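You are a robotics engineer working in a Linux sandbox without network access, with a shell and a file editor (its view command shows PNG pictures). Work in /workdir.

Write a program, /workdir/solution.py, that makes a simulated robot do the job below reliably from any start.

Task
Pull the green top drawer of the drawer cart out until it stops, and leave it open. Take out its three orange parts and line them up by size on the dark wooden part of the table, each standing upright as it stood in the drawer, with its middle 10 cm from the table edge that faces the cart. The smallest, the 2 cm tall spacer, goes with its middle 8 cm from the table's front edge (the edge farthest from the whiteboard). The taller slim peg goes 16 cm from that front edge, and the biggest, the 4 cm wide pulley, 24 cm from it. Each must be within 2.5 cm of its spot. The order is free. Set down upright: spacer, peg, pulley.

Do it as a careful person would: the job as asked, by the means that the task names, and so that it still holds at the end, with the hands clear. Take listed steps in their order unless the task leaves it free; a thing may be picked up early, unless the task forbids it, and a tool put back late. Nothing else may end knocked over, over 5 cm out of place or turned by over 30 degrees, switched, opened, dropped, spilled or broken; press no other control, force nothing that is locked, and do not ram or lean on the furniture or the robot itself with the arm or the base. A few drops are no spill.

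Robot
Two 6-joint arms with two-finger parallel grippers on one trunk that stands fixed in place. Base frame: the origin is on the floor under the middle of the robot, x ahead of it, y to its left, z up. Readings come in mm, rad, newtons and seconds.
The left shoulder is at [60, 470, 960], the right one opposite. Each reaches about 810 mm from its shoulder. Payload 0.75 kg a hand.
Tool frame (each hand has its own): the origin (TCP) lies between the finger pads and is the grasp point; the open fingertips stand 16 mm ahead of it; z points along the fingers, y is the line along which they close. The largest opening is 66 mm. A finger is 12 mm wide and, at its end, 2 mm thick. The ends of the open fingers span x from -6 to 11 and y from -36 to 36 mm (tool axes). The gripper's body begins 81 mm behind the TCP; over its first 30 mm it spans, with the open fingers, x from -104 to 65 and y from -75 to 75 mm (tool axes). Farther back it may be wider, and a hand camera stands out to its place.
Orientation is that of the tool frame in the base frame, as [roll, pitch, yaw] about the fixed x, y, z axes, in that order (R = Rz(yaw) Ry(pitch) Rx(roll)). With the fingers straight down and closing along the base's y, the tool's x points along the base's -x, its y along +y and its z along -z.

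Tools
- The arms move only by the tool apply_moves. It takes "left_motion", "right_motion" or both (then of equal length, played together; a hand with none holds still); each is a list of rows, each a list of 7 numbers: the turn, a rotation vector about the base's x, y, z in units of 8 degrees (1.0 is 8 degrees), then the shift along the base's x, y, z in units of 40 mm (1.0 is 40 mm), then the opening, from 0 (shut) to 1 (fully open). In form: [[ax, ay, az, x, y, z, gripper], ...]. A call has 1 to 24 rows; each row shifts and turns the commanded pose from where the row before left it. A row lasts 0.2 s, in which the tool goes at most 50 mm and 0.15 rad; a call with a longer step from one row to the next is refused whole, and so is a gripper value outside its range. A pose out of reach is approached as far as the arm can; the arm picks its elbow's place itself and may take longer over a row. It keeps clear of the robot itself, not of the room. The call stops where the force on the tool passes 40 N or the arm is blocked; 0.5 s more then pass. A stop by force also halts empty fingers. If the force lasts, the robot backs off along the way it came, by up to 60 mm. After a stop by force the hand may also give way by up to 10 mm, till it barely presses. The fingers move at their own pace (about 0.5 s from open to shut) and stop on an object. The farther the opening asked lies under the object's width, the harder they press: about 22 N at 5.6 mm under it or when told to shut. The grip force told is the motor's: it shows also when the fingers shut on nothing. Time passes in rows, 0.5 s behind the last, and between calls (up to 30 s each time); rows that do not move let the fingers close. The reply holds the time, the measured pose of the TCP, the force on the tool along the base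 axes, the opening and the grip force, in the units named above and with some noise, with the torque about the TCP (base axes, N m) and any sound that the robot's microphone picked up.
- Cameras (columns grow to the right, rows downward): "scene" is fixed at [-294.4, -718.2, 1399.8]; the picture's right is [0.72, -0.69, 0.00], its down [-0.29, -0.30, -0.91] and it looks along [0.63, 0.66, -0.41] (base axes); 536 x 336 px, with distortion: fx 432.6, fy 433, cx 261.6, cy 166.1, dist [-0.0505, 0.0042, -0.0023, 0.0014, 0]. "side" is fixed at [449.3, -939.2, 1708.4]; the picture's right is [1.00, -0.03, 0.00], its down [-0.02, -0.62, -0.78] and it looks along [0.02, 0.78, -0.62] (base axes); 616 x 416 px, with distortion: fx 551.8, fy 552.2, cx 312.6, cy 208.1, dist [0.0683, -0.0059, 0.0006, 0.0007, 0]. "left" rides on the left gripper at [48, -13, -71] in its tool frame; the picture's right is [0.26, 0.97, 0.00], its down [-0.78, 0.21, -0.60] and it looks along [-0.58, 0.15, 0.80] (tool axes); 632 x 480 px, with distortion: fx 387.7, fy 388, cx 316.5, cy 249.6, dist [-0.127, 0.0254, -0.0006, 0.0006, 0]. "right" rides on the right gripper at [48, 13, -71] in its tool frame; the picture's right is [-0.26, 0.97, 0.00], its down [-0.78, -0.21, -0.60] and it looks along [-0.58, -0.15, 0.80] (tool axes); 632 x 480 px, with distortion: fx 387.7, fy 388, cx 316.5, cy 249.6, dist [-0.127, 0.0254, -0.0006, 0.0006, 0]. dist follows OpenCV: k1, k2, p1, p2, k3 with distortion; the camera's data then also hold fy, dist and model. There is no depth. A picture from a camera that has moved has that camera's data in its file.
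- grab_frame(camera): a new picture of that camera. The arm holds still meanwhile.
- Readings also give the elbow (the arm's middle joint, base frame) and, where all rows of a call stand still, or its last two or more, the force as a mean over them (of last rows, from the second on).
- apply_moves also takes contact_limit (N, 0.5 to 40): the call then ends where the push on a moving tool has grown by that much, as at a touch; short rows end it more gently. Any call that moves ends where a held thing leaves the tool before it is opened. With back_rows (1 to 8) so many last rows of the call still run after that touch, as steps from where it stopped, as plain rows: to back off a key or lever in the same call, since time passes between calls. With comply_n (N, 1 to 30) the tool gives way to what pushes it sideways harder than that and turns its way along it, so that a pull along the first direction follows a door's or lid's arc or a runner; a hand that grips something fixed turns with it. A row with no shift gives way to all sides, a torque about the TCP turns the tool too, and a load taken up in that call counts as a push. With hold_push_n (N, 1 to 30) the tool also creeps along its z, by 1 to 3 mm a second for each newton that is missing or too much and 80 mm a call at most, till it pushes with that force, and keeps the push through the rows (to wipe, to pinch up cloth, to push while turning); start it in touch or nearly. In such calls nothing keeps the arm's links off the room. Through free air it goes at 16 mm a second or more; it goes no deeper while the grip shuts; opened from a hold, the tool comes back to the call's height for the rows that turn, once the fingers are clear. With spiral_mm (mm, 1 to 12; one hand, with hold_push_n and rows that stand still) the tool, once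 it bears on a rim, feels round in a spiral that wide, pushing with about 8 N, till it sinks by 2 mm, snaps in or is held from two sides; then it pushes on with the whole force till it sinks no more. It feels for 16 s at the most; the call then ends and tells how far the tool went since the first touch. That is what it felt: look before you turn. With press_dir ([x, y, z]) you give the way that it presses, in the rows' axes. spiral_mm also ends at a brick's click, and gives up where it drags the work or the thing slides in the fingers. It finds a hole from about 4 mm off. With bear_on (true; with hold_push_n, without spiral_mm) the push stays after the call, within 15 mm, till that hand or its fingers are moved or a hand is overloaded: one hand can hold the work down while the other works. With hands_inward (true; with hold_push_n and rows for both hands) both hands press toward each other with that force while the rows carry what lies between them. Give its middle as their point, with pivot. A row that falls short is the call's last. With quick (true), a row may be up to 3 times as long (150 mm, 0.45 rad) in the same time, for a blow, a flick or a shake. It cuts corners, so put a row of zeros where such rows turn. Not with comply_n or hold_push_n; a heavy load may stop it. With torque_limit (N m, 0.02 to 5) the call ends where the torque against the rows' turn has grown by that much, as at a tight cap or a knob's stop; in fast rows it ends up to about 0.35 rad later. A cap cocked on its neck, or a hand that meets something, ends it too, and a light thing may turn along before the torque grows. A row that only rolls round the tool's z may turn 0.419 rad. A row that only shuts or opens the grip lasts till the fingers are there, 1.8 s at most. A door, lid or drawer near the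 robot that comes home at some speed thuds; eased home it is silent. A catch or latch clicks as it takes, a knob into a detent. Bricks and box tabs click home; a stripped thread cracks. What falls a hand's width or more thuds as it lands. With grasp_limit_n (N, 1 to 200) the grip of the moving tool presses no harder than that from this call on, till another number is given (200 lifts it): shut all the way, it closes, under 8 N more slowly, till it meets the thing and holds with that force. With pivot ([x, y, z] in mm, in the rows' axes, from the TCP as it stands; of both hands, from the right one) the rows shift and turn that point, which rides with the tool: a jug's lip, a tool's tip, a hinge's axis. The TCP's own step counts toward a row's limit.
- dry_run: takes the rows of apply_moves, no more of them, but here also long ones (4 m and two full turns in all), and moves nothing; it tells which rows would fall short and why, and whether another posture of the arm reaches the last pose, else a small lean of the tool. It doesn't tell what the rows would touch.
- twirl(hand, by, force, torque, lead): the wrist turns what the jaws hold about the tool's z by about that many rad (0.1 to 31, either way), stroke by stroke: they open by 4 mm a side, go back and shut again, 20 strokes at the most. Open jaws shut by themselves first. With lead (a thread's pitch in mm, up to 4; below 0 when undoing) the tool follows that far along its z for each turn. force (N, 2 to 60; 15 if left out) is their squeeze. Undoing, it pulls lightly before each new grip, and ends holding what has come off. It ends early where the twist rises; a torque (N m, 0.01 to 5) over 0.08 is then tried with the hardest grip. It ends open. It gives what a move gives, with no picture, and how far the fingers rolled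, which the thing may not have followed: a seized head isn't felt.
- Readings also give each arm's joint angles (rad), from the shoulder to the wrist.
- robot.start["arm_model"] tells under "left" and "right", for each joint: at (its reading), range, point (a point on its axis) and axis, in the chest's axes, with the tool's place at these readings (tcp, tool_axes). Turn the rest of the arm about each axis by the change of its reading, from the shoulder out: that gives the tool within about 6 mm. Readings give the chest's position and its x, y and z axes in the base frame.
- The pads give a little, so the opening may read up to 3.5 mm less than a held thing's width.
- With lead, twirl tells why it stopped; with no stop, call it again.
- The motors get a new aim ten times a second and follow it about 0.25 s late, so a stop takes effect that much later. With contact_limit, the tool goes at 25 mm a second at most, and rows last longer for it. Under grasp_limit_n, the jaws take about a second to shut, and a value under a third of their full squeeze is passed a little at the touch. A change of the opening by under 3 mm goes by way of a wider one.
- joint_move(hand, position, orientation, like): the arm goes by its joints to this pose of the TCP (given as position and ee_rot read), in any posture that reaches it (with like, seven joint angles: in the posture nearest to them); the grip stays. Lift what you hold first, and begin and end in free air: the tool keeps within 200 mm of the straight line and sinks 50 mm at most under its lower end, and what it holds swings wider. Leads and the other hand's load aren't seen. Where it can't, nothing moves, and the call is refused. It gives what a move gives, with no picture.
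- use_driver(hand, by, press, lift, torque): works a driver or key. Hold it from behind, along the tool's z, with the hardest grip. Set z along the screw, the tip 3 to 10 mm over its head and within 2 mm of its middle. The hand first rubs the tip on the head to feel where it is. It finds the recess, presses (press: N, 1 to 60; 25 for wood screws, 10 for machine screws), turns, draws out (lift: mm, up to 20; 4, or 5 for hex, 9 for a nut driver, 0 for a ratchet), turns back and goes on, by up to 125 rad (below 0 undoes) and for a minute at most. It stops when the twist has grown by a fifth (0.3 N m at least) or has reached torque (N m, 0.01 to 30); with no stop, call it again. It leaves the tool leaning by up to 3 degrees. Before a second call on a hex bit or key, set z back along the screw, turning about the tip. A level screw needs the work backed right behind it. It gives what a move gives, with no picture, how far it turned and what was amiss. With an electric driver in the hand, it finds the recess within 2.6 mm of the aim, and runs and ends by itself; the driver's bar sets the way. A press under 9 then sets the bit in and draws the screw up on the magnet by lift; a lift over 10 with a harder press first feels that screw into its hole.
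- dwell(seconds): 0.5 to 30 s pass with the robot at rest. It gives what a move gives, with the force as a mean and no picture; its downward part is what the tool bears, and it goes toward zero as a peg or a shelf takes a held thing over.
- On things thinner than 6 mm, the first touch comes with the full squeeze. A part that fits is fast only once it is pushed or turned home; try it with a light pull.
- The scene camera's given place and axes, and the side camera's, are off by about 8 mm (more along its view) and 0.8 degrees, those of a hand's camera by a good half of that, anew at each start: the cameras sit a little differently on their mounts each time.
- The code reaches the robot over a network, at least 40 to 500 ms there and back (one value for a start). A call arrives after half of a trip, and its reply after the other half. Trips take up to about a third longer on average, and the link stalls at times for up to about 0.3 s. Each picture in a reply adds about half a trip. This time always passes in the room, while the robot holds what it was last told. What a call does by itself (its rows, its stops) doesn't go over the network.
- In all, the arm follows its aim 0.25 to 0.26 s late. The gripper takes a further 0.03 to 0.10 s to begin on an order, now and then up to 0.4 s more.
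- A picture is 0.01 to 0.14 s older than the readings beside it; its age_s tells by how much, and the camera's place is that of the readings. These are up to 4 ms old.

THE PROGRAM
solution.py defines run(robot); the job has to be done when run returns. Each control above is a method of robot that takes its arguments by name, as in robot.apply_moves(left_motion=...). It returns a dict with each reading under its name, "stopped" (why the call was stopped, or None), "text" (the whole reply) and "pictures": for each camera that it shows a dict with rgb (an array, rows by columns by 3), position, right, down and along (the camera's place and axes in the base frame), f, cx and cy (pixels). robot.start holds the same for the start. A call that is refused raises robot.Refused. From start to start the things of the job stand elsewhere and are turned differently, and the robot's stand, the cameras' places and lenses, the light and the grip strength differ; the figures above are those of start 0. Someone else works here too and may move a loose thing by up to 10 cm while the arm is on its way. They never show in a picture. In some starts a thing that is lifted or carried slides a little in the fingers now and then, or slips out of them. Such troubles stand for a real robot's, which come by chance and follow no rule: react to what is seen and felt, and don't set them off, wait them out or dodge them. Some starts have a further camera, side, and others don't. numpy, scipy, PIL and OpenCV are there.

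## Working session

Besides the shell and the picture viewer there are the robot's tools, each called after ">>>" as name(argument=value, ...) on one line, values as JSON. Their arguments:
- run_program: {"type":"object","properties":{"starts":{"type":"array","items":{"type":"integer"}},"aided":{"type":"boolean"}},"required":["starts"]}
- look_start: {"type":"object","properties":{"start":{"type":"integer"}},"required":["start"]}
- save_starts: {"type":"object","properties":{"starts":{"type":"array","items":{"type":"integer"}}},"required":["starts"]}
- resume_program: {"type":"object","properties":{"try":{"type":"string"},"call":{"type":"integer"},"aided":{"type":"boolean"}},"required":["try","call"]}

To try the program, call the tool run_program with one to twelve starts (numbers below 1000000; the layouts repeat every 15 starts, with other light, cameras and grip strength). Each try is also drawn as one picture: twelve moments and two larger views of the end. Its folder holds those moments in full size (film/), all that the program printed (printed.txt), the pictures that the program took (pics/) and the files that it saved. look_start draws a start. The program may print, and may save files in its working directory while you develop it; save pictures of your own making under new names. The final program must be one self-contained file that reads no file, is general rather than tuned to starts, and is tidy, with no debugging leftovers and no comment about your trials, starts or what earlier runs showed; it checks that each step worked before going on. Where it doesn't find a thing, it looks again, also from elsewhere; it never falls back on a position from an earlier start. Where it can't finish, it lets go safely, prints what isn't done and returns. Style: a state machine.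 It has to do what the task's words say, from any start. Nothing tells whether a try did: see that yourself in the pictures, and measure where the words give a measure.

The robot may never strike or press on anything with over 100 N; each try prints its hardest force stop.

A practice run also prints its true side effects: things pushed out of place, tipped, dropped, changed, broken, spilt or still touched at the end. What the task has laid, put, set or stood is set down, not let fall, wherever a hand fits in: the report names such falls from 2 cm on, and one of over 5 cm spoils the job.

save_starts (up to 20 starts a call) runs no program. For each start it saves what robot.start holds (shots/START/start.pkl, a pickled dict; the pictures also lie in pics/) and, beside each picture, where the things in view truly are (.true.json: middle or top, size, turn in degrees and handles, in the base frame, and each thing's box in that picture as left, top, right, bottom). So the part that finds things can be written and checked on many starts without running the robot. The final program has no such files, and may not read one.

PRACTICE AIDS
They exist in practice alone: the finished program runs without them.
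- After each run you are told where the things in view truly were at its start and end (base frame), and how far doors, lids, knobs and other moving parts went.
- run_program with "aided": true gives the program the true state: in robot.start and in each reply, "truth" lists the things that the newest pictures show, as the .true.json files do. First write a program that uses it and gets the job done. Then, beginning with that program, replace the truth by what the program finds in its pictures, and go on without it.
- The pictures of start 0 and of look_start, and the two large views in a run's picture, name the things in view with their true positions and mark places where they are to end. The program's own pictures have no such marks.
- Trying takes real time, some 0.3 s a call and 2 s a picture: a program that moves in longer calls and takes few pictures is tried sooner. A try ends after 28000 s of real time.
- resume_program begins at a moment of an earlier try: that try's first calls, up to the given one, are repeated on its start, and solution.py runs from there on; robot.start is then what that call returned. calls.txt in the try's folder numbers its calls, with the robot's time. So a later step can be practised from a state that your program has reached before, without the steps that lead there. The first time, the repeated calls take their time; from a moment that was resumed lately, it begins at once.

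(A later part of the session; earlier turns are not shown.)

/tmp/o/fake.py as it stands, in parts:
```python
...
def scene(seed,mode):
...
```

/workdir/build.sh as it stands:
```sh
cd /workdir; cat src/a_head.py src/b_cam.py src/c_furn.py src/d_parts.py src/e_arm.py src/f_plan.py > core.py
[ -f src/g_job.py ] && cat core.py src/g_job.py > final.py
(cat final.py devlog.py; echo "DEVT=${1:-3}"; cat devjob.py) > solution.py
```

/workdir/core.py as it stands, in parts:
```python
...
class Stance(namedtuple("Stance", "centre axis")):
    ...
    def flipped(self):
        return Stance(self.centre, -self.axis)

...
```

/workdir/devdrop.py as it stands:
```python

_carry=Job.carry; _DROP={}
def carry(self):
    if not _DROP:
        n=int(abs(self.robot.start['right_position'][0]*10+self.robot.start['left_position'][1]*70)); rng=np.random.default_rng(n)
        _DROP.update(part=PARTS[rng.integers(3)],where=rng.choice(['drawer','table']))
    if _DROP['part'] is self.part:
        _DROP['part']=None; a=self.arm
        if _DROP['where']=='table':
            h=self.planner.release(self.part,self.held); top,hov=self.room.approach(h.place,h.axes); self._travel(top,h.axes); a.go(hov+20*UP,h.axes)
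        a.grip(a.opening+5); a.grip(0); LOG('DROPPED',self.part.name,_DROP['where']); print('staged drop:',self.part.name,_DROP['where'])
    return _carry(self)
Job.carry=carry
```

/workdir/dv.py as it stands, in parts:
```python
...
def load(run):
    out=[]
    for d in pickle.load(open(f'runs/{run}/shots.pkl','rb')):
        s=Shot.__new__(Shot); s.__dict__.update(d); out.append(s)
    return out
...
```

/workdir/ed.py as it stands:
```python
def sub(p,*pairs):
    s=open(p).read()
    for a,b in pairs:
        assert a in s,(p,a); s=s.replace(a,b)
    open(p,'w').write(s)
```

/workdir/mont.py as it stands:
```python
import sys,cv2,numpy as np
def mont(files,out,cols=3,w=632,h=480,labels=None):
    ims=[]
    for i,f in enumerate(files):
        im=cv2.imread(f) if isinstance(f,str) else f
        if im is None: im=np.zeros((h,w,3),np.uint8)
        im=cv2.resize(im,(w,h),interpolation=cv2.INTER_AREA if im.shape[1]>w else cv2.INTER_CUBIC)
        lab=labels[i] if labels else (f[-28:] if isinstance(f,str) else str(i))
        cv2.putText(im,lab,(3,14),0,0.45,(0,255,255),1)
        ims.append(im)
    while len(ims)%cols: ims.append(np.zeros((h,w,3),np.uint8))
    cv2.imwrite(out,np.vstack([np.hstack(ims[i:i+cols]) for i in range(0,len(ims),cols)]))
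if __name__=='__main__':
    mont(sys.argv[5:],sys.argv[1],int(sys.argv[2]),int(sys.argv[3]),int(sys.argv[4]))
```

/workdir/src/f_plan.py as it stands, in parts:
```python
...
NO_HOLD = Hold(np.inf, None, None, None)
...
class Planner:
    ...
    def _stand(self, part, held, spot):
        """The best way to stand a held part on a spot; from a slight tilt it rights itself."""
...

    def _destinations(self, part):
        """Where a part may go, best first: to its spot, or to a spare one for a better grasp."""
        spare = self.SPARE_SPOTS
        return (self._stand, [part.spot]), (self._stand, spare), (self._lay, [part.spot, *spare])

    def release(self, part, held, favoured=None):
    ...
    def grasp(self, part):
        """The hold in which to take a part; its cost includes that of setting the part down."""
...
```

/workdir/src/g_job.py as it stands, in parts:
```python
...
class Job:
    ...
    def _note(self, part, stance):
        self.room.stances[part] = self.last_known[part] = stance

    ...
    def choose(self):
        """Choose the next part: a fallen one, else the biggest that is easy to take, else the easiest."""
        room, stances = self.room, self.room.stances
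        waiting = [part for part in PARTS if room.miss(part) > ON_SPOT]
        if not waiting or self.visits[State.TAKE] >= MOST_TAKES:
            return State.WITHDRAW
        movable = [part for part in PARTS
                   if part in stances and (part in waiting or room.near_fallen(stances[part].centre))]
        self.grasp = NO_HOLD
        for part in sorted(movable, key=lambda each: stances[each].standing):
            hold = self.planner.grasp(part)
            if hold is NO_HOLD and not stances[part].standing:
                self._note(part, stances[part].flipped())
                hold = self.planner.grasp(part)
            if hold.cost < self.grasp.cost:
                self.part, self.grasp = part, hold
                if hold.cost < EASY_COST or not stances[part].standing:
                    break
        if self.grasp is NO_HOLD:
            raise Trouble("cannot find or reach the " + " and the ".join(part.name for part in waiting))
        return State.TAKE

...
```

>>> run_program(starts=[35,36,37,38,39,40,41,42,43,44,45,46])

```text
start 35: the program ran to its end; ended at 399 s after 218 calls; force stops 0; side effects: none; picture: runs/018_start35/film.png
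truly, at the start (base frame, mm): green cart drawer middle [815.0, -250.0, 800.0], slid to 26.0 (shut 0.0, open 260.0); work table top [763.0, 540.0, 740.0], turned -90.0 degrees; printed pulley middle [782.0, -173.0, 809.0], turned 81.0 degrees; heat shrink pack middle [717.0, -290.0, 872.0], turned -90.0 degrees; voltage converter board middle [657.0, 126.0, 748.0], turned 118.0 degrees; bus adapter board middle [662.0, 180.0, 746.0], turned -29.0 degrees; bus adapter board middle [661.0, 230.0, 746.0], turned 164.0 degrees; signal wire middle [594.0, 334.0, 741.0]; signal wire middle [596.0, 336.0, 741.0]; sticky note block middle [653.0, -175.0, 727.0], turned -82.0 degrees
truly, at the end (base frame, mm): green cart drawer middle [581.0, -250.0, 800.0], slid to 260.0 (shut 0.0, open 260.0); work table top [763.0, 540.0, 740.0], turned -90.0 degrees; solid printed peg middle [439.0, 31.0, 762.0], turned 63.0 degrees; printed pulley middle [520.0, 34.0, 762.0], turned 26.0 degrees; heat shrink pack middle [717.0, -290.0, 872.0], turned -90.0 degrees; printed mount block middle [550.0, 520.0, 748.0], turned -87.0 degrees; signal wire middle [594.0, 334.0, 741.0]; signal wire middle [596.0, 336.0, 741.0]
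truly, parts that move: green cart drawer slides from 0 (shut) to 260 (open) mm: 26 at the start, 26 to 260 on the way, 260 at the end; upper maroon cart drawer slides from 0 (shut) to 260 (open) mm: 112 at the start, 112 to 112 on the way, 112 at the end; lower maroon cart drawer slides from 0 (shut) to 260 (open) mm: 60 at the start, 60 to 60 on the way, 60 at the end; orange cart drawer slides from 0 (shut) to 260 (open) mm: 0 at the start, 0 to 0 on the way, 0 at the end; yellow cart drawer slides from 0 (shut) to 260 (open) mm: 0 at the start, 0 to 0 on the way, 0 at the end
Done.

start 36: the program ran to its end; ended at 367 s after 217 calls; force stops 0; side effects: none; picture: runs/018_start36/film.png
truly, at the start (base frame, mm): green cart drawer middle [815.0, -250.0, 800.0], slid to 26.0 (shut 0.0, open 260.0); work table top [762.0, 540.0, 740.0], turned -90.0 degrees; solid printed peg middle [736.0, -302.0, 809.0], turned 143.0 degrees; printed pulley middle [797.0, -154.0, 809.0], turned 92.0 degrees; heat shrink pack middle [717.0, -290.0, 872.0], turned -90.0 degrees; sticky note block middle [653.0, -175.0, 727.0], turned -82.0 degrees
truly, at the end (base frame, mm): green cart drawer middle [581.0, -250.0, 800.0], slid to 260.0 (shut 0.0, open 260.0); long printed spacer middle [358.0, 33.0, 750.0], turned -116.0 degrees; work table top [762.0, 540.0, 740.0], turned -90.0 degrees; solid printed peg middle [439.0, 34.0, 762.0], turned -119.0 degrees; printed pulley middle [517.0, 32.0, 762.0], turned 27.0 degrees; printed mount block middle [550.0, 520.0, 748.0], turned -87.0 degrees; signal wire middle [594.0, 334.0, 741.0]; signal wire middle [596.0, 336.0, 741.0]; heat shrink pack middle [717.0, -290.0, 872.0], turned -90.0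 degrees; printed mount block middle [550.0, 585.0, 748.0], turned -95.0 degrees
truly, parts that move: green cart drawer slides from 0 (shut) to 260 (open) mm: 26 at the start, 26 to 260 on the way, 260 at the end; upper maroon cart drawer slides from 0 (shut) to 260 (open) mm: 112 at the start, 112 to 112 on the way, 112 at the end; lower maroon cart drawer slides from 0 (shut) to 260 (open) mm: 60 at the start, 60 to 60 on the way, 60 at the end; block three brass insert slides from 0 (shut) to 4 (open) mm: 0 at the start, 0 to 0 on the way, 0 at the end; orange cart drawer slides from 0 (shut) to 260 (open) mm: 0 at the start, 0 to 0 on the way, 0 at the end
Done.

start 37: the program ran to its end; ended at 432 s after 221 calls; force stops 0; side effects: none; picture: runs/018_start37/film.png
truly, at the start (base frame, mm): green cart drawer middle [815.0, -250.0, 800.0], slid to 26.0 (shut 0.0, open 260.0); long printed spacer middle [690.0, -187.0, 797.0], turned -36.0 degrees; work table top [762.0, 540.0, 740.0], turned -90.0 degrees; solid printed peg middle [684.0, -257.0, 809.0], turned 58.0 degrees; printed pulley middle [757.0, -201.0, 809.0], turned -108.0 degrees; heat shrink pack middle [717.0, -290.0, 872.0], turned -90.0 degrees; voltage converter board middle [657.0, 126.0, 748.0], turned 118.0 degrees; bus adapter board middle [662.0, 180.0, 746.0], turned -29.0 degrees; bus adapter board middle [661.0, 230.0, 746.0], turned 164.0 degrees; signal wire middle [594.0, 334.0, 741.0]; signal wire middle [596.0, 336.0, 741.0]; sticky note block middle [653.0, -175.0, 727.0], turned -82.0 degrees
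truly, at the end (base frame, mm): green cart drawer middle [581.0, -250.0, 800.0], slid to 260.0 (shut 0.0, open 260.0); long printed spacer middle [357.0, 32.0, 750.0], turned -180.0 degrees; work table top [762.0, 540.0, 740.0], turned -90.0 degrees; solid printed peg middle [438.0, 33.0, 762.0], turned -98.0 degrees; printed pulley middle [519.0, 33.0, 762.0], turned -177.0 degrees; block three brass insert middle [550.0, 520.0, 757.0], slid to 0.0 (shut 0.0, open 4.0); printed mount block middle [550.0, 520.0, 748.0], turned -87.0 degrees; heat shrink pack middle [717.0, -290.0, 872.0], turned -90.0 degrees; block two brass insert middle [550.0, 585.0, 757.0], slid to 0.0 (shut 0.0, open 4.0); signal wire middle [594.0, 334.0, 741.0]; signal wire middle [596.0, 336.0, 741.0]; printed mount block middle [550.0, 585.0, 748.0], turned -95.0 degrees
truly, parts that move: green cart drawer slides from 0 (shut) to 260 (open) mm: 26 at the start, 26 to 260 on the way, 260 at the end; block three brass insert slides from 0 (shut) to 4 (open) mm: 0 at the start, 0 to 0 on the way, 0 at the end; block two brass insert slides from 0 (shut) to 4 (open) mm: 0 at the start, 0 to 0 on the way, 0 at the end; upper maroon cart drawer slides from 0 (shut) to 260 (open) mm: 112 at the start, 112 to 112 on the way, 112 at the end; lower maroon cart drawer slides from 0 (shut) to 260 (open) mm: 60 at the start, 60 to 60 on the way, 60 at the end; orange cart drawer slides from 0 (shut) to 260 (open) mm: 0 at the start, 0 to 0 on the way, 0 at the end
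Done.

start 38: the program ran to its end; ended at 360 s after 220 calls; force stops 0; side effects: none; picture: runs/018_start38/film.png
truly, at the start (base frame, mm): green cart drawer middle [815.0, -300.0, 800.0], slid to 26.0 (shut 0.0, open 260.0); work table top [762.0, 490.0, 740.0], turned -90.0 degrees; solid printed peg middle [694.0, -286.0, 809.0], turned 18.0 degrees; printed pulley middle [763.0, -229.0, 809.0], turned -8.0 degrees; heat shrink pack middle [717.0, -340.0, 872.0], turned -90.0 degrees; sticky note block middle [653.0, -225.0, 727.0], turned -82.0 degrees; upper maroon cart drawer middle [729.0, -300.0, 715.0], slid to 112.0 (shut 0.0, open 260.0); sanding sheet pack middle [825.0, -255.0, 879.0], turned 180.0 degrees; voltage converter board middle [657.0, 76.0, 748.0], turned 118.0 degrees; bus adapter board middle [662.0, 130.0, 746.0], turned -29.0 degrees; bus adapter board middle [661.0, 180.0, 746.0], turned 164.0 degrees
truly, at the end (base frame, mm): green cart drawer middle [581.0, -300.0, 800.0], slid to 260.0 (shut 0.0, open 260.0); long printed spacer middle [357.0, -14.0, 750.0], turned -139.0 degrees; work table top [762.0, 490.0, 740.0], turned -90.0 degrees; solid printed peg middle [439.0, -18.0, 762.0], turned -175.0 degrees; printed pulley middle [519.0, -17.0, 762.0], turned -42.0 degrees; printed mount block middle [550.0, 470.0, 748.0], turned -87.0 degrees; printed mount block middle [550.0, 535.0, 748.0], turned -95.0 degrees; heat shrink pack middle [717.0, -340.0, 872.0], turned -90.0 degrees
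truly, parts that move: green cart drawer slides from 0 (shut) to 260 (open) mm: 26 at the start, 26 to 260 on the way, 260 at the end; upper maroon cart drawer slides from 0 (shut) to 260 (open) mm: 112 at the start, 112 to 112 on the way, 112 at the end; lower maroon cart drawer slides from 0 (shut) to 260 (open) mm: 60 at the start, 60 to 60 on the way, 60 at the end; block three brass insert slides from 0 (shut) to 4 (open) mm: 0 at the start, 0 to 0 on the way, 0 at the end; orange cart drawer slides from 0 (shut) to 260 (open) mm: 0 at the start, 0 to 0 on the way, 0 at the end
Done.

start 39: the program ran to its end; ended at 433 s after 219 calls; force stops 0; side effects: none; picture: runs/018_start39/film.png
truly, at the start (base frame, mm): green cart drawer middle [815.0, -300.0, 800.0], slid to 26.0 (shut 0.0, open 260.0); long printed spacer middle [735.0, -215.0, 797.0], turned -151.0 degrees; work table top [762.0, 490.0, 740.0], turned -90.0 degrees; solid printed peg middle [740.0, -288.0, 809.0], turned -132.0 degrees; printed pulley middle [798.0, -217.0, 809.0], turned -80.0 degrees; voltage converter board middle [657.0, 76.0, 748.0], turned 118.0 degrees; heat shrink pack middle [717.0, -340.0, 872.0], turned -90.0 degrees; bus adapter board middle [662.0, 130.0, 746.0], turned -29.0 degrees; bus adapter board middle [661.0, 180.0, 746.0], turned 164.0 degrees; signal wire middle [594.0, 284.0, 741.0]; signal wire middle [596.0, 286.0, 741.0]; sticky note block middle [653.0, -225.0, 727.0], turned -82.0 degrees
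truly, at the end (base frame, mm): green cart drawer middle [581.0, -300.0, 800.0], slid to 259.9 (shut 0.0, open 260.0); long printed spacer middle [357.0, -16.0, 750.0], turned 127.0 degrees; work table top [762.0, 490.0, 740.0], turned -90.0 degrees; solid printed peg middle [439.0, -16.0, 762.0], turned 174.0 degrees; printed pulley middle [519.0, -18.0, 762.0], turned -133.0 degrees; printed mount block middle [550.0, 470.0, 748.0], turned -87.0 degrees; printed mount block middle [550.0, 535.0, 748.0], turned -95.0 degrees; heat shrink pack middle [717.0, -340.0, 872.0], turned -90.0 degrees
truly, parts that move: green cart drawer slides from 0 (shut) to 260 (open) mm: 26 at the start, 26 to 260 on the way, 259.9 at the end; upper maroon cart drawer slides from 0 (shut) to 260 (open) mm: 112 at the start, 112 to 112 on the way, 112 at the end; lower maroon cart drawer slides from 0 (shut) to 260 (open) mm: 60 at the start, 60 to 60 on the way, 60 at the end; block three brass insert slides from 0 (shut) to 4 (open) mm: 0 at the start, 0 to 0 on the way, 0 at the end; block two brass insert slides from 0 (shut) to 4 (open) mm: 0 at the start, 0 to 0 on the way, 0 at the end; orange cart drawer slides from 0 (shut) to 260 (open) mm: 0 at the start, 0 to 0 on the way, 0 at the end; yellow cart drawer slides from 0 (shut) to 260 (open) mm: 0 at the start, 0 to 0 on the way, 0 at the end
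Done.

start 40: the program ran to its end; ended at 400 s after 225 calls; force stops 0; side effects: none; picture: runs/018_start40/film.png
truly, at the start (base frame, mm): green cart drawer middle [815.0, -200.0, 800.0], slid to 26.0 (shut 0.0, open 260.0); work table top [762.0, 590.0, 740.0], turned -90.0 degrees; solid printed peg middle [762.0, -309.0, 809.0], turned -82.0 degrees; printed pulley middle [793.0, -180.0, 809.0], turned 160.0 degrees; heat shrink pack middle [717.0, -240.0, 872.0], turned -90.0 degrees; sticky note block middle [653.0, -125.0, 727.0], turned -82.0 degrees; voltage converter board middle [657.0, 176.0, 748.0], turned 118.0 degrees; upper maroon cart drawer middle [729.0, -200.0, 715.0], slid to 112.0 (shut 0.0, open 260.0)
truly, at the end (base frame, mm): green cart drawer middle [581.0, -200.0, 800.0], slid to 260.0 (shut 0.0, open 260.0); long printed spacer middle [356.0, 83.0, 750.0], turned 25.0 degrees; work table top [762.0, 590.0, 740.0], turned -90.0 degrees; solid printed peg middle [435.0, 83.0, 762.0], turned 68.0 degrees; printed pulley middle [518.0, 81.0, 762.0], turned 148.0 degrees; heat shrink pack middle [717.0, -240.0, 872.0], turned -90.0 degrees; block three brass insert middle [550.0, 570.0, 757.0], slid to 0.0 (shut 0.0, open 4.0); printed mount block middle [550.0, 570.0, 748.0], turned -87.0 degrees
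truly, parts that move: green cart drawer slides from 0 (shut) to 260 (open) mm: 26 at the start, 26 to 260 on the way, 260 at the end; upper maroon cart drawer slides from 0 (shut) to 260 (open) mm: 112 at the start, 112 to 112 on the way, 112 at the end; block three brass insert slides from 0 (shut) to 4 (open) mm: 0 at the start, 0 to 0 on the way, 0 at the end; lower maroon cart drawer slides from 0 (shut) to 260 (open) mm: 60 at the start, 60 to 60 on the way, 60 at the end; orange cart drawer slides from 0 (shut) to 260 (open) mm: 0 at the start, 0 to 0 on the way, 0 at the end
Done.

start 41: the program ran to its end; ended at 395 s after 224 calls; force stops 0; side effects: none; picture: runs/018_start41/film.png
truly, at the start (base frame, mm): green cart drawer middle [815.0, -200.0, 800.0], slid to 26.0 (shut 0.0, open 260.0); work table top [763.0, 590.0, 740.0], turned -90.0 degrees; solid printed peg middle [752.0, -259.0, 809.0], turned -156.0 degrees; printed pulley middle [810.0, -210.0, 809.0], turned -167.0 degrees; heat shrink pack middle [717.0, -240.0, 872.0], turned -90.0 degrees; sticky note block middle [653.0, -125.0, 727.0], turned -82.0 degrees
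truly, at the end (base frame, mm): green cart drawer middle [581.0, -200.0, 800.0], slid to 260.0 (shut 0.0, open 260.0); long printed spacer middle [356.0, 84.0, 750.0], turned -69.0 degrees; work table top [763.0, 590.0, 740.0], turned -90.0 degrees; solid printed peg middle [438.0, 84.0, 762.0], turned -43.0 degrees; printed pulley middle [516.0, 83.0, 762.0], turned -95.0 degrees; heat shrink pack middle [717.0, -240.0, 872.0], turned -90.0 degrees; signal wire middle [594.0, 384.0, 741.0]; signal wire middle [596.0, 386.0, 741.0]; printed mount block middle [550.0, 570.0, 748.0], turned -87.0 degrees
truly, parts that move: green cart drawer slides from 0 (shut) to 260 (open) mm: 26 at the start, 26 to 260 on the way, 260 at the end; upper maroon cart drawer slides from 0 (shut) to 260 (open) mm: 112 at the start, 112 to 112 on the way, 112 at the end; lower maroon cart drawer slides from 0 (shut) to 260 (open) mm: 60 at the start, 60 to 60 on the way, 60 at the end; orange cart drawer slides from 0 (shut) to 260 (open) mm: 0 at the start, 0 to 0 on the way, 0 at the end; yellow cart drawer slides from 0 (shut) to 260 (open) mm: 0 at the start, 0 to 0 on the way, 0 at the end
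Done.

start 42: the program ran to its end; ended at 414 s after 227 calls; force stops 0; side effects: none; picture: runs/018_start42/film.png
truly, at the start (base frame, mm): green cart drawer middle [815.0, -250.0, 800.0], slid to 26.0 (shut 0.0, open 260.0); work table top [762.0, 540.0, 740.0], turned -90.0 degrees; solid printed peg middle [744.0, -362.0, 809.0], turned -58.0 degrees; printed pulley middle [765.0, -261.0, 809.0], turned -80.0 degrees; heat shrink pack middle [717.0, -290.0, 872.0], turned -90.0 degrees; upper maroon cart drawer middle [729.0, -250.0, 715.0], slid to 112.0 (shut 0.0, open 260.0); sanding sheet pack middle [825.0, -205.0, 879.0], turned 180.0 degrees; voltage converter board middle [657.0, 126.0, 748.0], turned 118.0 degrees
truly, at the end (base frame, mm): green cart drawer middle [581.0, -250.0, 800.0], slid to 260.0 (shut 0.0, open 260.0); long printed spacer middle [357.0, 34.0, 750.0], turned -164.0 degrees; work table top [762.0, 540.0, 740.0], turned -90.0 degrees; solid printed peg middle [435.0, 32.0, 762.0], turned 80.0 degrees; printed pulley middle [518.0, 33.0, 762.0], turned 0.0 degrees; block three brass insert middle [550.0, 520.0, 757.0], slid to 0.0 (shut 0.0, open 4.0); printed mount block middle [550.0, 520.0, 748.0], turned -87.0 degrees; heat shrink pack middle [717.0, -290.0, 872.0], turned -90.0 degrees; signal wire middle [594.0, 334.0, 741.0]; printed mount block middle [550.0, 585.0, 748.0], turned -95.0 degrees
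truly, parts that move: green cart drawer slides from 0 (shut) to 260 (open) mm: 26 at the start, 26 to 260 on the way, 260 at the end; upper maroon cart drawer slides from 0 (shut) to 260 (open) mm: 112 at the start, 112 to 112 on the way, 112 at the end; block three brass insert slides from 0 (shut) to 4 (open) mm: 0 at the start, 0 to 0 on the way, 0 at the end; lower maroon cart drawer slides from 0 (shut) to 260 (open) mm: 60 at the start, 60 to 60 on the way, 60 at the end; orange cart drawer slides from 0 (shut) to 260 (open) mm: 0 at the start, 0 to 0 on the way, 0 at the end
Done.

start 43: the program ran to its end; ended at 375 s after 217 calls; force stops 0; side effects: none; picture: runs/018_start43/film.png
truly, at the start (base frame, mm): green cart drawer middle [815.0, -250.0, 800.0], slid to 26.0 (shut 0.0, open 260.0); work table top [763.0, 540.0, 740.0], turned -90.0 degrees; solid printed peg middle [764.0, -308.0, 809.0], turned -18.0 degrees; printed pulley middle [820.0, -204.0, 809.0], turned 59.0 degrees; heat shrink pack middle [717.0, -290.0, 872.0], turned -90.0 degrees; sticky note block middle [653.0, -175.0, 727.0], turned -82.0 degrees; voltage converter board middle [657.0, 126.0, 748.0], turned 118.0 degrees; bus adapter board middle [662.0, 180.0, 746.0], turned -29.0 degrees; upper maroon cart drawer middle [729.0, -250.0, 715.0], slid to 112.0 (shut 0.0, open 260.0); bus adapter board middle [661.0, 230.0, 746.0], turned 164.0 degrees; sanding sheet pack middle [825.0, -205.0, 879.0], turned 180.0 degrees
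truly, at the end (base frame, mm): green cart drawer middle [581.0, -250.0, 800.0], slid to 260.0 (shut 0.0, open 260.0); long printed spacer middle [359.0, 31.0, 750.0], turned 120.0 degrees; work table top [763.0, 540.0, 740.0], turned -90.0 degrees; solid printed peg middle [439.0, 32.0, 762.0], turned 75.0 degrees; printed pulley middle [518.0, 30.0, 762.0], turned 62.0 degrees; printed mount block middle [550.0, 520.0, 748.0], turned -87.0 degrees; signal wire middle [594.0, 334.0, 741.0]; heat shrink pack middle [717.0, -290.0, 872.0], turned -90.0 degrees; signal wire middle [596.0, 336.0, 741.0]
truly, parts that move: green cart drawer slides from 0 (shut) to 260 (open) mm: 26 at the start, 26 to 260 on the way, 260 at the end; upper maroon cart drawer slides from 0 (shut) to 260 (open) mm: 112 at the start, 112 to 112 on the way, 112 at the end; lower maroon cart drawer slides from 0 (shut) to 260 (open) mm: 60 at the start, 60 to 60 on the way, 60 at the end; block three brass insert slides from 0 (shut) to 4 (open) mm: 0 at the start, 0 to 0 on the way, 0 at the end; orange cart drawer slides from 0 (shut) to 260 (open) mm: 0 at the start, 0 to 0 on the way, 0 at the end
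Done.

start 44: the program ran to its end; ended at 382 s after 215 calls; force stops 0; side effects: none; picture: runs/018_start44/film.png
truly, at the start (base frame, mm): green cart drawer middle [815.0, -300.0, 800.0], slid to 26.0 (shut 0.0, open 260.0); work table top [762.0, 490.0, 740.0], turned -90.0 degrees; solid printed peg middle [725.0, -297.0, 809.0], turned 151.0 degrees; printed pulley middle [780.0, -234.0, 809.0], turned -154.0 degrees; voltage converter board middle [657.0, 76.0, 748.0], turned 118.0 degrees; bus adapter board middle [662.0, 130.0, 746.0], turned -29.0 degrees; bus adapter board middle [661.0, 180.0, 746.0], turned 164.0 degrees; signal wire middle [594.0, 284.0, 741.0]; signal wire middle [596.0, 286.0, 741.0]; heat shrink pack middle [717.0, -340.0, 872.0], turned -90.0 degrees
truly, at the end (base frame, mm): green cart drawer middle [581.0, -300.0, 800.0], slid to 260.0 (shut 0.0, open 260.0); long printed spacer middle [356.0, -18.0, 750.0], turned -15.0 degrees; work table top [762.0, 490.0, 740.0], turned -90.0 degrees; solid printed peg middle [441.0, -16.0, 762.0], turned 97.0 degrees; printed pulley middle [518.0, -19.0, 762.0], turned 167.0 degrees; printed mount block middle [550.0, 470.0, 748.0], turned -87.0 degrees; printed mount block middle [550.0, 535.0, 748.0], turned -95.0 degrees; heat shrink pack middle [717.0, -340.0, 872.0], turned -90.0 degrees
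truly, parts that move: green cart drawer slides from 0 (shut) to 260 (open) mm: 26 at the start, 26 to 260 on the way, 260 at the end; upper maroon cart drawer slides from 0 (shut) to 260 (open) mm: 112 at the start, 112 to 112 on the way, 112 at the end; lower maroon cart drawer slides from 0 (shut) to 260 (open) mm: 60 at the start, 60 to 60 on the way, 60 at the end; block three brass insert slides from 0 (shut) to 4 (open) mm: 0 at the start, 0 to 0 on the way, 0 at the end; orange cart drawer slides from 0 (shut) to 260 (open) mm: 0 at the start, 0 to 0 on the way, 0 at the end
Done.

start 45: the program ran to its end; ended at 410 s after 235 calls; force stops 0; side effects: none; picture: runs/018_start45/film.png
truly, at the start (base frame, mm): green cart drawer middle [865.0, -250.0, 800.0], slid to 26.0 (shut 0.0, open 260.0); work table top [813.0, 540.0, 740.0], turned -90.0 degrees; solid printed peg middle [761.0, -239.0, 809.0], turned -69.0 degrees; printed pulley middle [820.0, -192.0, 809.0], turned -92.0 degrees; heat shrink pack middle [767.0, -290.0, 872.0], turned -90.0 degrees; sticky note block middle [703.0, -175.0, 727.0], turned -82.0 degrees
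truly, at the end (base frame, mm): green cart drawer middle [631.0, -250.0, 800.0], slid to 260.0 (shut 0.0, open 260.0); long printed spacer middle [408.0, 35.0, 750.0], turned -76.0 degrees; work table top [813.0, 540.0, 740.0], turned -90.0 degrees; solid printed peg middle [489.0, 33.0, 762.0], turned -125.0 degrees; printed pulley middle [565.0, 32.0, 762.0], turned -173.0 degrees
truly, parts that move: green cart drawer slides from 0 (shut) to 260 (open) mm: 26 at the start, 26 to 260 on the way, 260 at the end; upper maroon cart drawer slides from 0 (shut) to 260 (open) mm: 112 at the start, 112 to 112 on the way, 112 at the end; block three brass insert slides from 0 (shut) to 4 (open) mm: 0 at the start, 0 to 0 on the way, 0 at the end; lower maroon cart drawer slides from 0 (shut) to 260 (open) mm: 60 at the start, 60 to 60 on the way, 60 at the end; orange cart drawer slides from 0 (shut) to 260 (open) mm: 0 at the start, 0 to 0 on the way, 0 at the end; yellow cart drawer slides from 0 (shut) to 260 (open) mm: 0 at the start, 0 to 0 on the way, 0 at the end
Done.

start 46: the program ran to its end; ended at 384 s after 216 calls; force stops 0; side effects: none; picture: runs/018_start46/film.png
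truly, at the start (base frame, mm): green cart drawer middle [815.0, -250.0, 800.0], slid to 26.0 (shut 0.0, open 260.0); work table top [763.0, 540.0, 740.0], turned -90.0 degrees; solid printed peg middle [722.0, -297.0, 809.0], turned 37.0 degrees; printed pulley middle [799.0, -236.0, 809.0], turned -2.0 degrees; heat shrink pack middle [717.0, -290.0, 872.0], turned -90.0 degrees; voltage converter board middle [657.0, 126.0, 748.0], turned 118.0 degrees; bus adapter board middle [662.0, 180.0, 746.0], turned -29.0 degrees; sticky note block middle [653.0, -175.0, 727.0], turned -82.0 degrees; bus adapter board middle [661.0, 230.0, 746.0], turned 164.0 degrees
truly, at the end (base frame, mm): green cart drawer middle [581.0, -250.0, 800.0], slid to 260.0 (shut 0.0, open 260.0); long printed spacer middle [360.0, 33.0, 750.0], turned 94.0 degrees; work table top [763.0, 540.0, 740.0], turned -90.0 degrees; solid printed peg middle [439.0, 32.0, 762.0], turned 163.0 degrees; printed pulley middle [518.0, 32.0, 762.0], turned 64.0 degrees; printed mount block middle [550.0, 520.0, 748.0], turned -87.0 degrees; heat shrink pack middle [717.0, -290.0, 872.0], turned -90.0 degrees; signal wire middle [594.0, 334.0, 741.0]; signal wire middle [596.0, 336.0, 741.0]; printed mount block middle [550.0, 585.0, 748.0], turned -95.0 degrees
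truly, parts that move: green cart drawer slides from 0 (shut) to 260 (open) mm: 26 at the start, 26 to 260 on the way, 260 at the end; upper maroon cart drawer slides from 0 (shut) to 260 (open) mm: 112 at the start, 112 to 112 on the way, 112 at the end; lower maroon cart drawer slides from 0 (shut) to 260 (open) mm: 60 at the start, 60 to 60 on the way, 60 at the end; block three brass insert slides from 0 (shut) to 4 (open) mm: 0 at the start, 0 to 0 on the way, 0 at the end; block two brass insert slides from 0 (shut) to 4 (open) mm: 0 at the start, 0 to 0 on the way, 0 at the end; orange cart drawer slides from 0 (shut) to 260 (open) mm: 0 at the start, 0 to 0 on the way, 0 at the end
Done.
```

View /workdir/runs/018_start35/film.png

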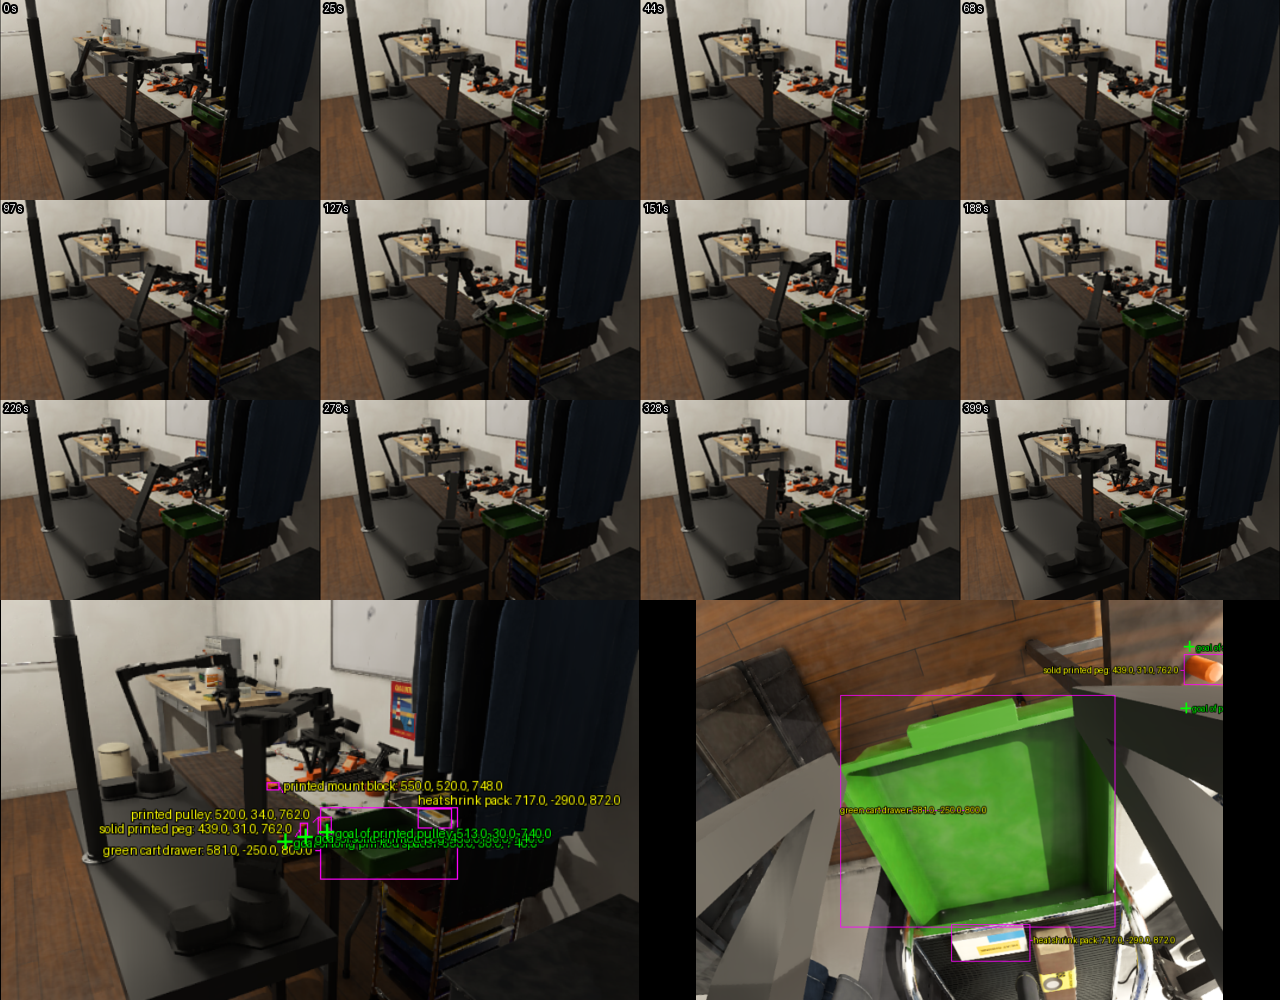

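```bash
cd /workdir && cp final.py final_v4.py && ls runs/018_start35 runs/018_start35/pics | tail -14; python3 -c "
import json,glob
for t in json.load(open(glob.glob('shots/0/pics/*scene.true.json')[0])):
    if 'table' in str(t): print(t)
" | cut -c1-300
```

```text
228_right.json
228_right.png
235_right.json
235_right.png
239_right.json
239_right.png
242_right.json
242_right.png
246_right.json
246_right.png
249_right.json
249_right.png
253_right.json
253_right.png
```

```bash
cd /workdir && cat > last.py <<'E'
import sys,glob,cv2,numpy as np
from mont import mont
ims=[];L=[]
for r in sys.argv[1:]:
    for f in sorted(glob.glob(f'runs/{r}/pics/*_right.png'))[-3:]:
        ims.append((255*(cv2.imread(f)/255)**.8).astype(np.uint8)); L.append(r+' '+f[-13:-10])
mont(ims,'v/a.png',3,420,320,L)
E
python3 last.py 018_start35
```

```text
(no output)
```

View /workdir/v/a.png

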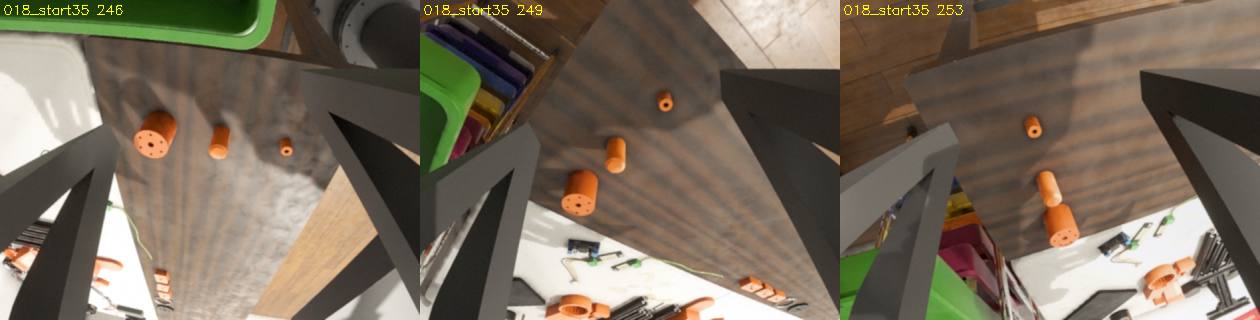

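```bash
cd /workdir && python3 - <<'E'
from ed import sub
sub('src/g_job.py',
("""            if hold is NO_HOLD and not stances[part].standing:
                self._note(part, stances[part].flipped())
                hold = self.planner.grasp(part)
""",""))
sub('src/f_plan.py',
("""    def _destinations(self, part):
        \"\"\"Where a part may go, best first: to its spot, or to a spare one for a better grasp.\"\"\"
        spare = self.SPARE_SPOTS
        return (self._stand, [part.spot]), (self._stand, spare), (self._lay, [part.spot, *spare])
""","""    def _stand_flipped(self, part, held, spot):
        \"\"\"The last resort for a fallen part: the end that was taken for its top looks just like its foot.\"\"\"
        return self._stand(part, held.flipped(), spot)

    def _destinations(self, part):
        \"\"\"Where a part may go, best first: to its spot, or to a spare one for a better grasp.\"\"\"
        own, spare = [part.spot], self.SPARE_SPOTS
        return ((self._stand, own), (self._stand, spare),
                (self._lay, own + spare), (self._stand_flipped, own + spare))
"""))
E
sh build.sh; timeout 570 python3 fake.py ltable 0 15 v | cut -c1-160
```

```text
0 815,-250 pulley [253. 113.] 67 takes4 gap8 83s Done.
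1 865,-250 pulley [149. 140.] -112 takes3 gap6 22s Done.
2 815,-200 pulley [213.  63.] 144 takes4 gap8 25s Done.
3 815,-300 pulley [151.  97.] -34 takes3 gap3 12s Done.
4 815,-250 pulley [139. 136.] 141 takes4 gap8 54s Done.
5 815,-250 peg [117.  31.] 175 takes2 gap8 6s Done.
6 865,-250 peg [137. 164.] -133 takes2 gap8 9s Done.
7 815,-200 peg [99. 74.] 81 takes3 gap1 16s Done.
8 815,-300 peg [151.  83.] -141 takes2 gap5 10s Done.
9 815,-250 peg [244. 158.] 31 takes2 gap8 86s CHOOSE: cannot find or reach the pulley and the  / Not done: the pulley is not seen standing on its
10 815,-250 spacer [ 93. 153.] 16 takes2 gap5 76s Done.
11 865,-250 spacer [ 78. 170.] -10 takes2 gap5 33s Done.
12 815,-200 spacer [280.  50.] -90 takes1 gap5 90s CHOOSE: cannot find or reach the pulley and the  / Not done: the pulley is not seen standing on its
13 815,-300 spacer [253. 149.] 49 takes1 gap8 34s CHOOSE: cannot find or reach the pulley and the  / Not done: the pulley is not seen standing on its
14 815,-250 spacer [130. 132.] 61 takes2 gap3 37s Done.
12 clean
```

```bash
cd /workdir && sh build.sh 6 && cat devdrop.py >> solution.py && python3 -c "import ast;ast.parse(open('solution.py').read())"
```

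```text
(no output)
```

>>> run_program(starts=[13,8,3,1,10], aided=true)

```text
start 13: the program ran to its end; ended at 567 s after 306 calls; force stops 0; side effects: none; picture: runs/019_start13/film.png
truly, at the start (base frame, mm): green cart drawer middle [815.0, -250.0, 800.0], slid to 26.0 (shut 0.0, open 260.0); work table top [763.0, 540.0, 740.0], turned -90.0 degrees; solid printed peg middle [764.0, -308.0, 809.0], turned -18.0 degrees; printed pulley middle [820.0, -204.0, 809.0], turned 59.0 degrees; voltage converter board middle [657.0, 126.0, 748.0], turned 118.0 degrees; heat shrink pack middle [717.0, -290.0, 872.0], turned -90.0 degrees; bus adapter board middle [662.0, 180.0, 746.0], turned -29.0 degrees; bus adapter board middle [661.0, 230.0, 746.0], turned 164.0 degrees; sticky note block middle [653.0, -175.0, 727.0], turned -82.0 degrees; signal wire middle [594.0, 334.0, 741.0]; signal wire middle [596.0, 336.0, 741.0]
truly, at the end (base frame, mm): green cart drawer middle [581.0, -250.0, 800.0], slid to 260.0 (shut 0.0, open 260.0); long printed spacer middle [357.0, 33.0, 750.0], turned 156.0 degrees; work table top [763.0, 540.0, 740.0], turned -90.0 degrees; solid printed peg middle [437.0, 32.0, 762.0], turned 90.0 degrees; printed pulley middle [517.0, 33.0, 762.0], turned 62.0 degrees; printed mount block middle [550.0, 520.0, 748.0], turned -87.0 degrees; signal wire middle [594.0, 334.0, 741.0]; signal wire middle [596.0, 336.0, 741.0]; heat shrink pack middle [717.0, -290.0, 872.0], turned -90.0 degrees
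truly, parts that move: green cart drawer slides from 0 (shut) to 260 (open) mm: 26 at the start, 26 to 260 on the way, 260 at the end; upper maroon cart drawer slides from 0 (shut) to 260 (open) mm: 112 at the start, 112 to 112 on the way, 112 at the end; lower maroon cart drawer slides from 0 (shut) to 260 (open) mm: 60 at the start, 60 to 60 on the way, 60 at the end; block three brass insert slides from 0 (shut) to 4 (open) mm: 0 at the start, 0 to 0 on the way, 0 at the end; orange cart drawer slides from 0 (shut) to 260 (open) mm: 0 at the start, 0 to 0 on the way, 0 at the end; yellow cart drawer slides from 0 (shut) to 260 (open) mm: 0 at the start, 0 to 0 on the way, 0 at the end
staged drop: peg table
CARRY: the peg has left the fingers
Done.

start 8: the program ran to its end; ended at 472 s after 264 calls; force stops 0; side effects: none; picture: runs/019_start8/film.png
truly, at the start (base frame, mm): green cart drawer middle [815.0, -300.0, 800.0], slid to 26.0 (shut 0.0, open 260.0); long printed spacer middle [700.0, -217.0, 797.0], turned -99.0 degrees; work table top [763.0, 490.0, 740.0], turned -90.0 degrees; solid printed peg middle [694.0, -286.0, 809.0], turned 18.0 degrees; printed pulley middle [763.0, -229.0, 809.0], turned -8.0 degrees; voltage converter board middle [657.0, 76.0, 748.0], turned 118.0 degrees; bus adapter board middle [662.0, 130.0, 746.0], turned -29.0 degrees; bus adapter board middle [661.0, 180.0, 746.0], turned 164.0 degrees; signal wire middle [594.0, 284.0, 741.0]; heat shrink pack middle [717.0, -340.0, 872.0], turned -90.0 degrees; signal wire middle [596.0, 286.0, 741.0]
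truly, at the end (base frame, mm): green cart drawer middle [581.0, -300.0, 800.0], slid to 260.0 (shut 0.0, open 260.0); long printed spacer middle [360.0, -17.0, 750.0], turned 59.0 degrees; work table top [763.0, 490.0, 740.0], turned -90.0 degrees; solid printed peg middle [438.0, -18.0, 762.0], turned -162.0 degrees; printed pulley middle [519.0, -17.0, 762.0], turned -47.0 degrees; printed mount block middle [550.0, 470.0, 748.0], turned -87.0 degrees; printed mount block middle [550.0, 535.0, 748.0], turned -95.0 degrees; heat shrink pack middle [717.0, -340.0, 872.0], turned -90.0 degrees
truly, parts that move: green cart drawer slides from 0 (shut) to 260 (open) mm: 26 at the start, 26 to 260 on the way, 260 at the end; upper maroon cart drawer slides from 0 (shut) to 260 (open) mm: 112 at the start, 112 to 112 on the way, 112 at the end; lower maroon cart drawer slides from 0 (shut) to 260 (open) mm: 60 at the start, 60 to 60 on the way, 60 at the end; block three brass insert slides from 0 (shut) to 4 (open) mm: 0 at the start, 0 to 0 on the way, 0 at the end; orange cart drawer slides from 0 (shut) to 260 (open) mm: 0 at the start, 0 to 0 on the way, 0 at the end
staged drop: spacer table
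CARRY: the spacer has left the fingers
Done.

start 3: the program ran to its end; ended at 520 s after 310 calls; force stops 0; side effects: none; picture: runs/019_start3/film.png
truly, at the start (base frame, mm): green cart drawer middle [815.0, -250.0, 800.0], slid to 26.0 (shut 0.0, open 260.0); long printed spacer middle [694.0, -163.0, 797.0], turned 83.0 degrees; work table top [763.0, 540.0, 740.0], turned -90.0 degrees; solid printed peg middle [753.0, -339.0, 809.0], turned 27.0 degrees; heat shrink pack middle [717.0, -290.0, 872.0], turned -90.0 degrees; sticky note block middle [653.0, -175.0, 727.0], turned -82.0 degrees
truly, at the end (base frame, mm): green cart drawer middle [581.0, -250.0, 800.0], slid to 259.7 (shut 0.0, open 260.0); long printed spacer middle [357.0, 36.0, 750.0], turned 45.0 degrees; work table top [763.0, 540.0, 740.0], turned -90.0 degrees; solid printed peg middle [439.0, 33.0, 762.0], turned -21.0 degrees; printed pulley middle [516.0, 35.0, 762.0], turned 122.0 degrees; printed mount block middle [550.0, 520.0, 748.0], turned -87.0 degrees; heat shrink pack middle [717.0, -290.0, 872.0], turned -90.0 degrees; signal wire middle [594.0, 334.0, 741.0]; signal wire middle [596.0, 336.0, 741.0]; printed mount block middle [550.0, 585.0, 748.0], turned -95.0 degrees
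truly, parts that move: green cart drawer slides from 0 (shut) to 260 (open) mm: 26 at the start, 26 to 260 on the way, 259.7 at the end; upper maroon cart drawer slides from 0 (shut) to 260 (open) mm: 112 at the start, 112 to 112 on the way, 112 at the end; lower maroon cart drawer slides from 0 (shut) to 260 (open) mm: 60 at the start, 60 to 60 on the way, 60 at the end; block three brass insert slides from 0 (shut) to 4 (open) mm: 0 at the start, 0 to 0 on the way, 0 at the end; orange cart drawer slides from 0 (shut) to 260 (open) mm: 0 at the start, 0 to 0 on the way, 0 at the end; yellow cart drawer slides from 0 (shut) to 260 (open) mm: 0 at the start, 0 to 0 on the way, 0 at the end
staged drop: peg drawer
CARRY: the peg has left the fingers
Done.

start 1: the program ran to its end; ended at 450 s after 249 calls; force stops 0; side effects: none; picture: runs/019_start1/film.png
truly, at the start (base frame, mm): green cart drawer middle [815.0, -250.0, 800.0], slid to 26.0 (shut 0.0, open 260.0); long printed spacer middle [689.0, -151.0, 797.0], turned -131.0 degrees; work table top [763.0, 540.0, 740.0], turned -90.0 degrees; solid printed peg middle [722.0, -297.0, 809.0], turned 37.0 degrees; heat shrink pack middle [717.0, -290.0, 872.0], turned -90.0 degrees; voltage converter board middle [657.0, 126.0, 748.0], turned 118.0 degrees; sticky note block middle [653.0, -175.0, 727.0], turned -82.0 degrees; bus adapter board middle [662.0, 180.0, 746.0], turned -29.0 degrees
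truly, at the end (base frame, mm): green cart drawer middle [581.0, -250.0, 800.0], slid to 260.0 (shut 0.0, open 260.0); long printed spacer middle [359.0, 34.0, 750.0], turned 110.0 degrees; work table top [763.0, 540.0, 740.0], turned -90.0 degrees; solid printed peg middle [438.0, 33.0, 762.0], turned 175.0 degrees; printed pulley middle [519.0, 33.0, 762.0], turned 57.0 degrees; printed mount block middle [550.0, 520.0, 748.0], turned -87.0 degrees; heat shrink pack middle [717.0, -290.0, 872.0], turned -90.0 degrees; signal wire middle [594.0, 334.0, 741.0]; signal wire middle [596.0, 336.0, 741.0]; printed mount block middle [550.0, 585.0, 748.0], turned -95.0 degrees
truly, parts that move: green cart drawer slides from 0 (shut) to 260 (open) mm: 26 at the start, 26 to 260 on the way, 260 at the end; upper maroon cart drawer slides from 0 (shut) to 260 (open) mm: 112 at the start, 112 to 112 on the way, 112 at the end; lower maroon cart drawer slides from 0 (shut) to 260 (open) mm: 60 at the start, 60 to 60 on the way, 60 at the end; block three brass insert slides from 0 (shut) to 4 (open) mm: 0 at the start, 0 to 0 on the way, 0 at the end; block two brass insert slides from 0 (shut) to 4 (open) mm: 0 at the start, 0 to 0 on the way, 0 at the end; orange cart drawer slides from 0 (shut) to 260 (open) mm: 0 at the start, 0 to 0 on the way, 0 at the end; yellow cart drawer slides from 0 (shut) to 260 (open) mm: 0 at the start, 0 to 0 on the way, 0 at the end
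staged drop: pulley drawer
CARRY: the pulley has left the fingers
Done.

start 10: the program ran to its end; ended at 704 s after 368 calls; force stops 0; side effects: none; picture: runs/019_start10/film.png
truly, at the start (base frame, mm): green cart drawer middle [815.0, -200.0, 800.0], slid to 26.0 (shut 0.0, open 260.0); solid printed peg middle [762.0, -309.0, 809.0], turned -82.0 degrees; heat shrink pack middle [717.0, -240.0, 872.0], turned -90.0 degrees; sticky note block middle [653.0, -125.0, 727.0], turned -82.0 degrees; upper maroon cart drawer middle [729.0, -200.0, 715.0], slid to 112.0 (shut 0.0, open 260.0); sanding sheet pack middle [825.0, -155.0, 879.0], turned 180.0 degrees
truly, at the end (base frame, mm): green cart drawer middle [581.0, -200.0, 800.0], slid to 260.0 (shut 0.0, open 260.0); long printed spacer middle [356.0, 84.0, 750.0], turned 47.0 degrees; work table top [763.0, 590.0, 740.0], turned -90.0 degrees; solid printed peg middle [435.0, 81.0, 762.0], turned 69.0 degrees; printed pulley middle [325.0, 35.0, 762.0], turned -171.0 degrees; heat shrink pack middle [717.0, -240.0, 872.0], turned -90.0 degrees; signal wire middle [594.0, 384.0, 741.0]; printed mount block middle [550.0, 570.0, 748.0], turned -87.0 degrees; signal wire middle [596.0, 386.0, 741.0]
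truly, parts that move: green cart drawer slides from 0 (shut) to 260 (open) mm: 26 at the start, 26 to 260 on the way, 260 at the end; upper maroon cart drawer slides from 0 (shut) to 260 (open) mm: 112 at the start, 112 to 112 on the way, 112 at the end; lower maroon cart drawer slides from 0 (shut) to 260 (open) mm: 60 at the start, 60 to 60 on the way, 60 at the end; orange cart drawer slides from 0 (shut) to 260 (open) mm: 0 at the start, 0 to 0 on the way, 0 at the end; yellow cart drawer slides from 0 (shut) to 260 (open) mm: 0 at the start, 0 to 0 on the way, 0 at the end
staged drop: spacer drawer
CARRY: the spacer has left the fingers
CARRY: the arm was stopped: stopped in row 1 (right hand): the held thing left the tool; the commanded pose is now the measured one
SET_DOWN: the pulley is not where it is expected
CHOOSE: cannot find or reach the pulley
CHOOSE: cannot find or reach the pulley
CHOOSE: cannot find or reach the pulley
CHOOSE: cannot find or reach the pulley
Not done: the pulley is not seen standing on its spot.
```

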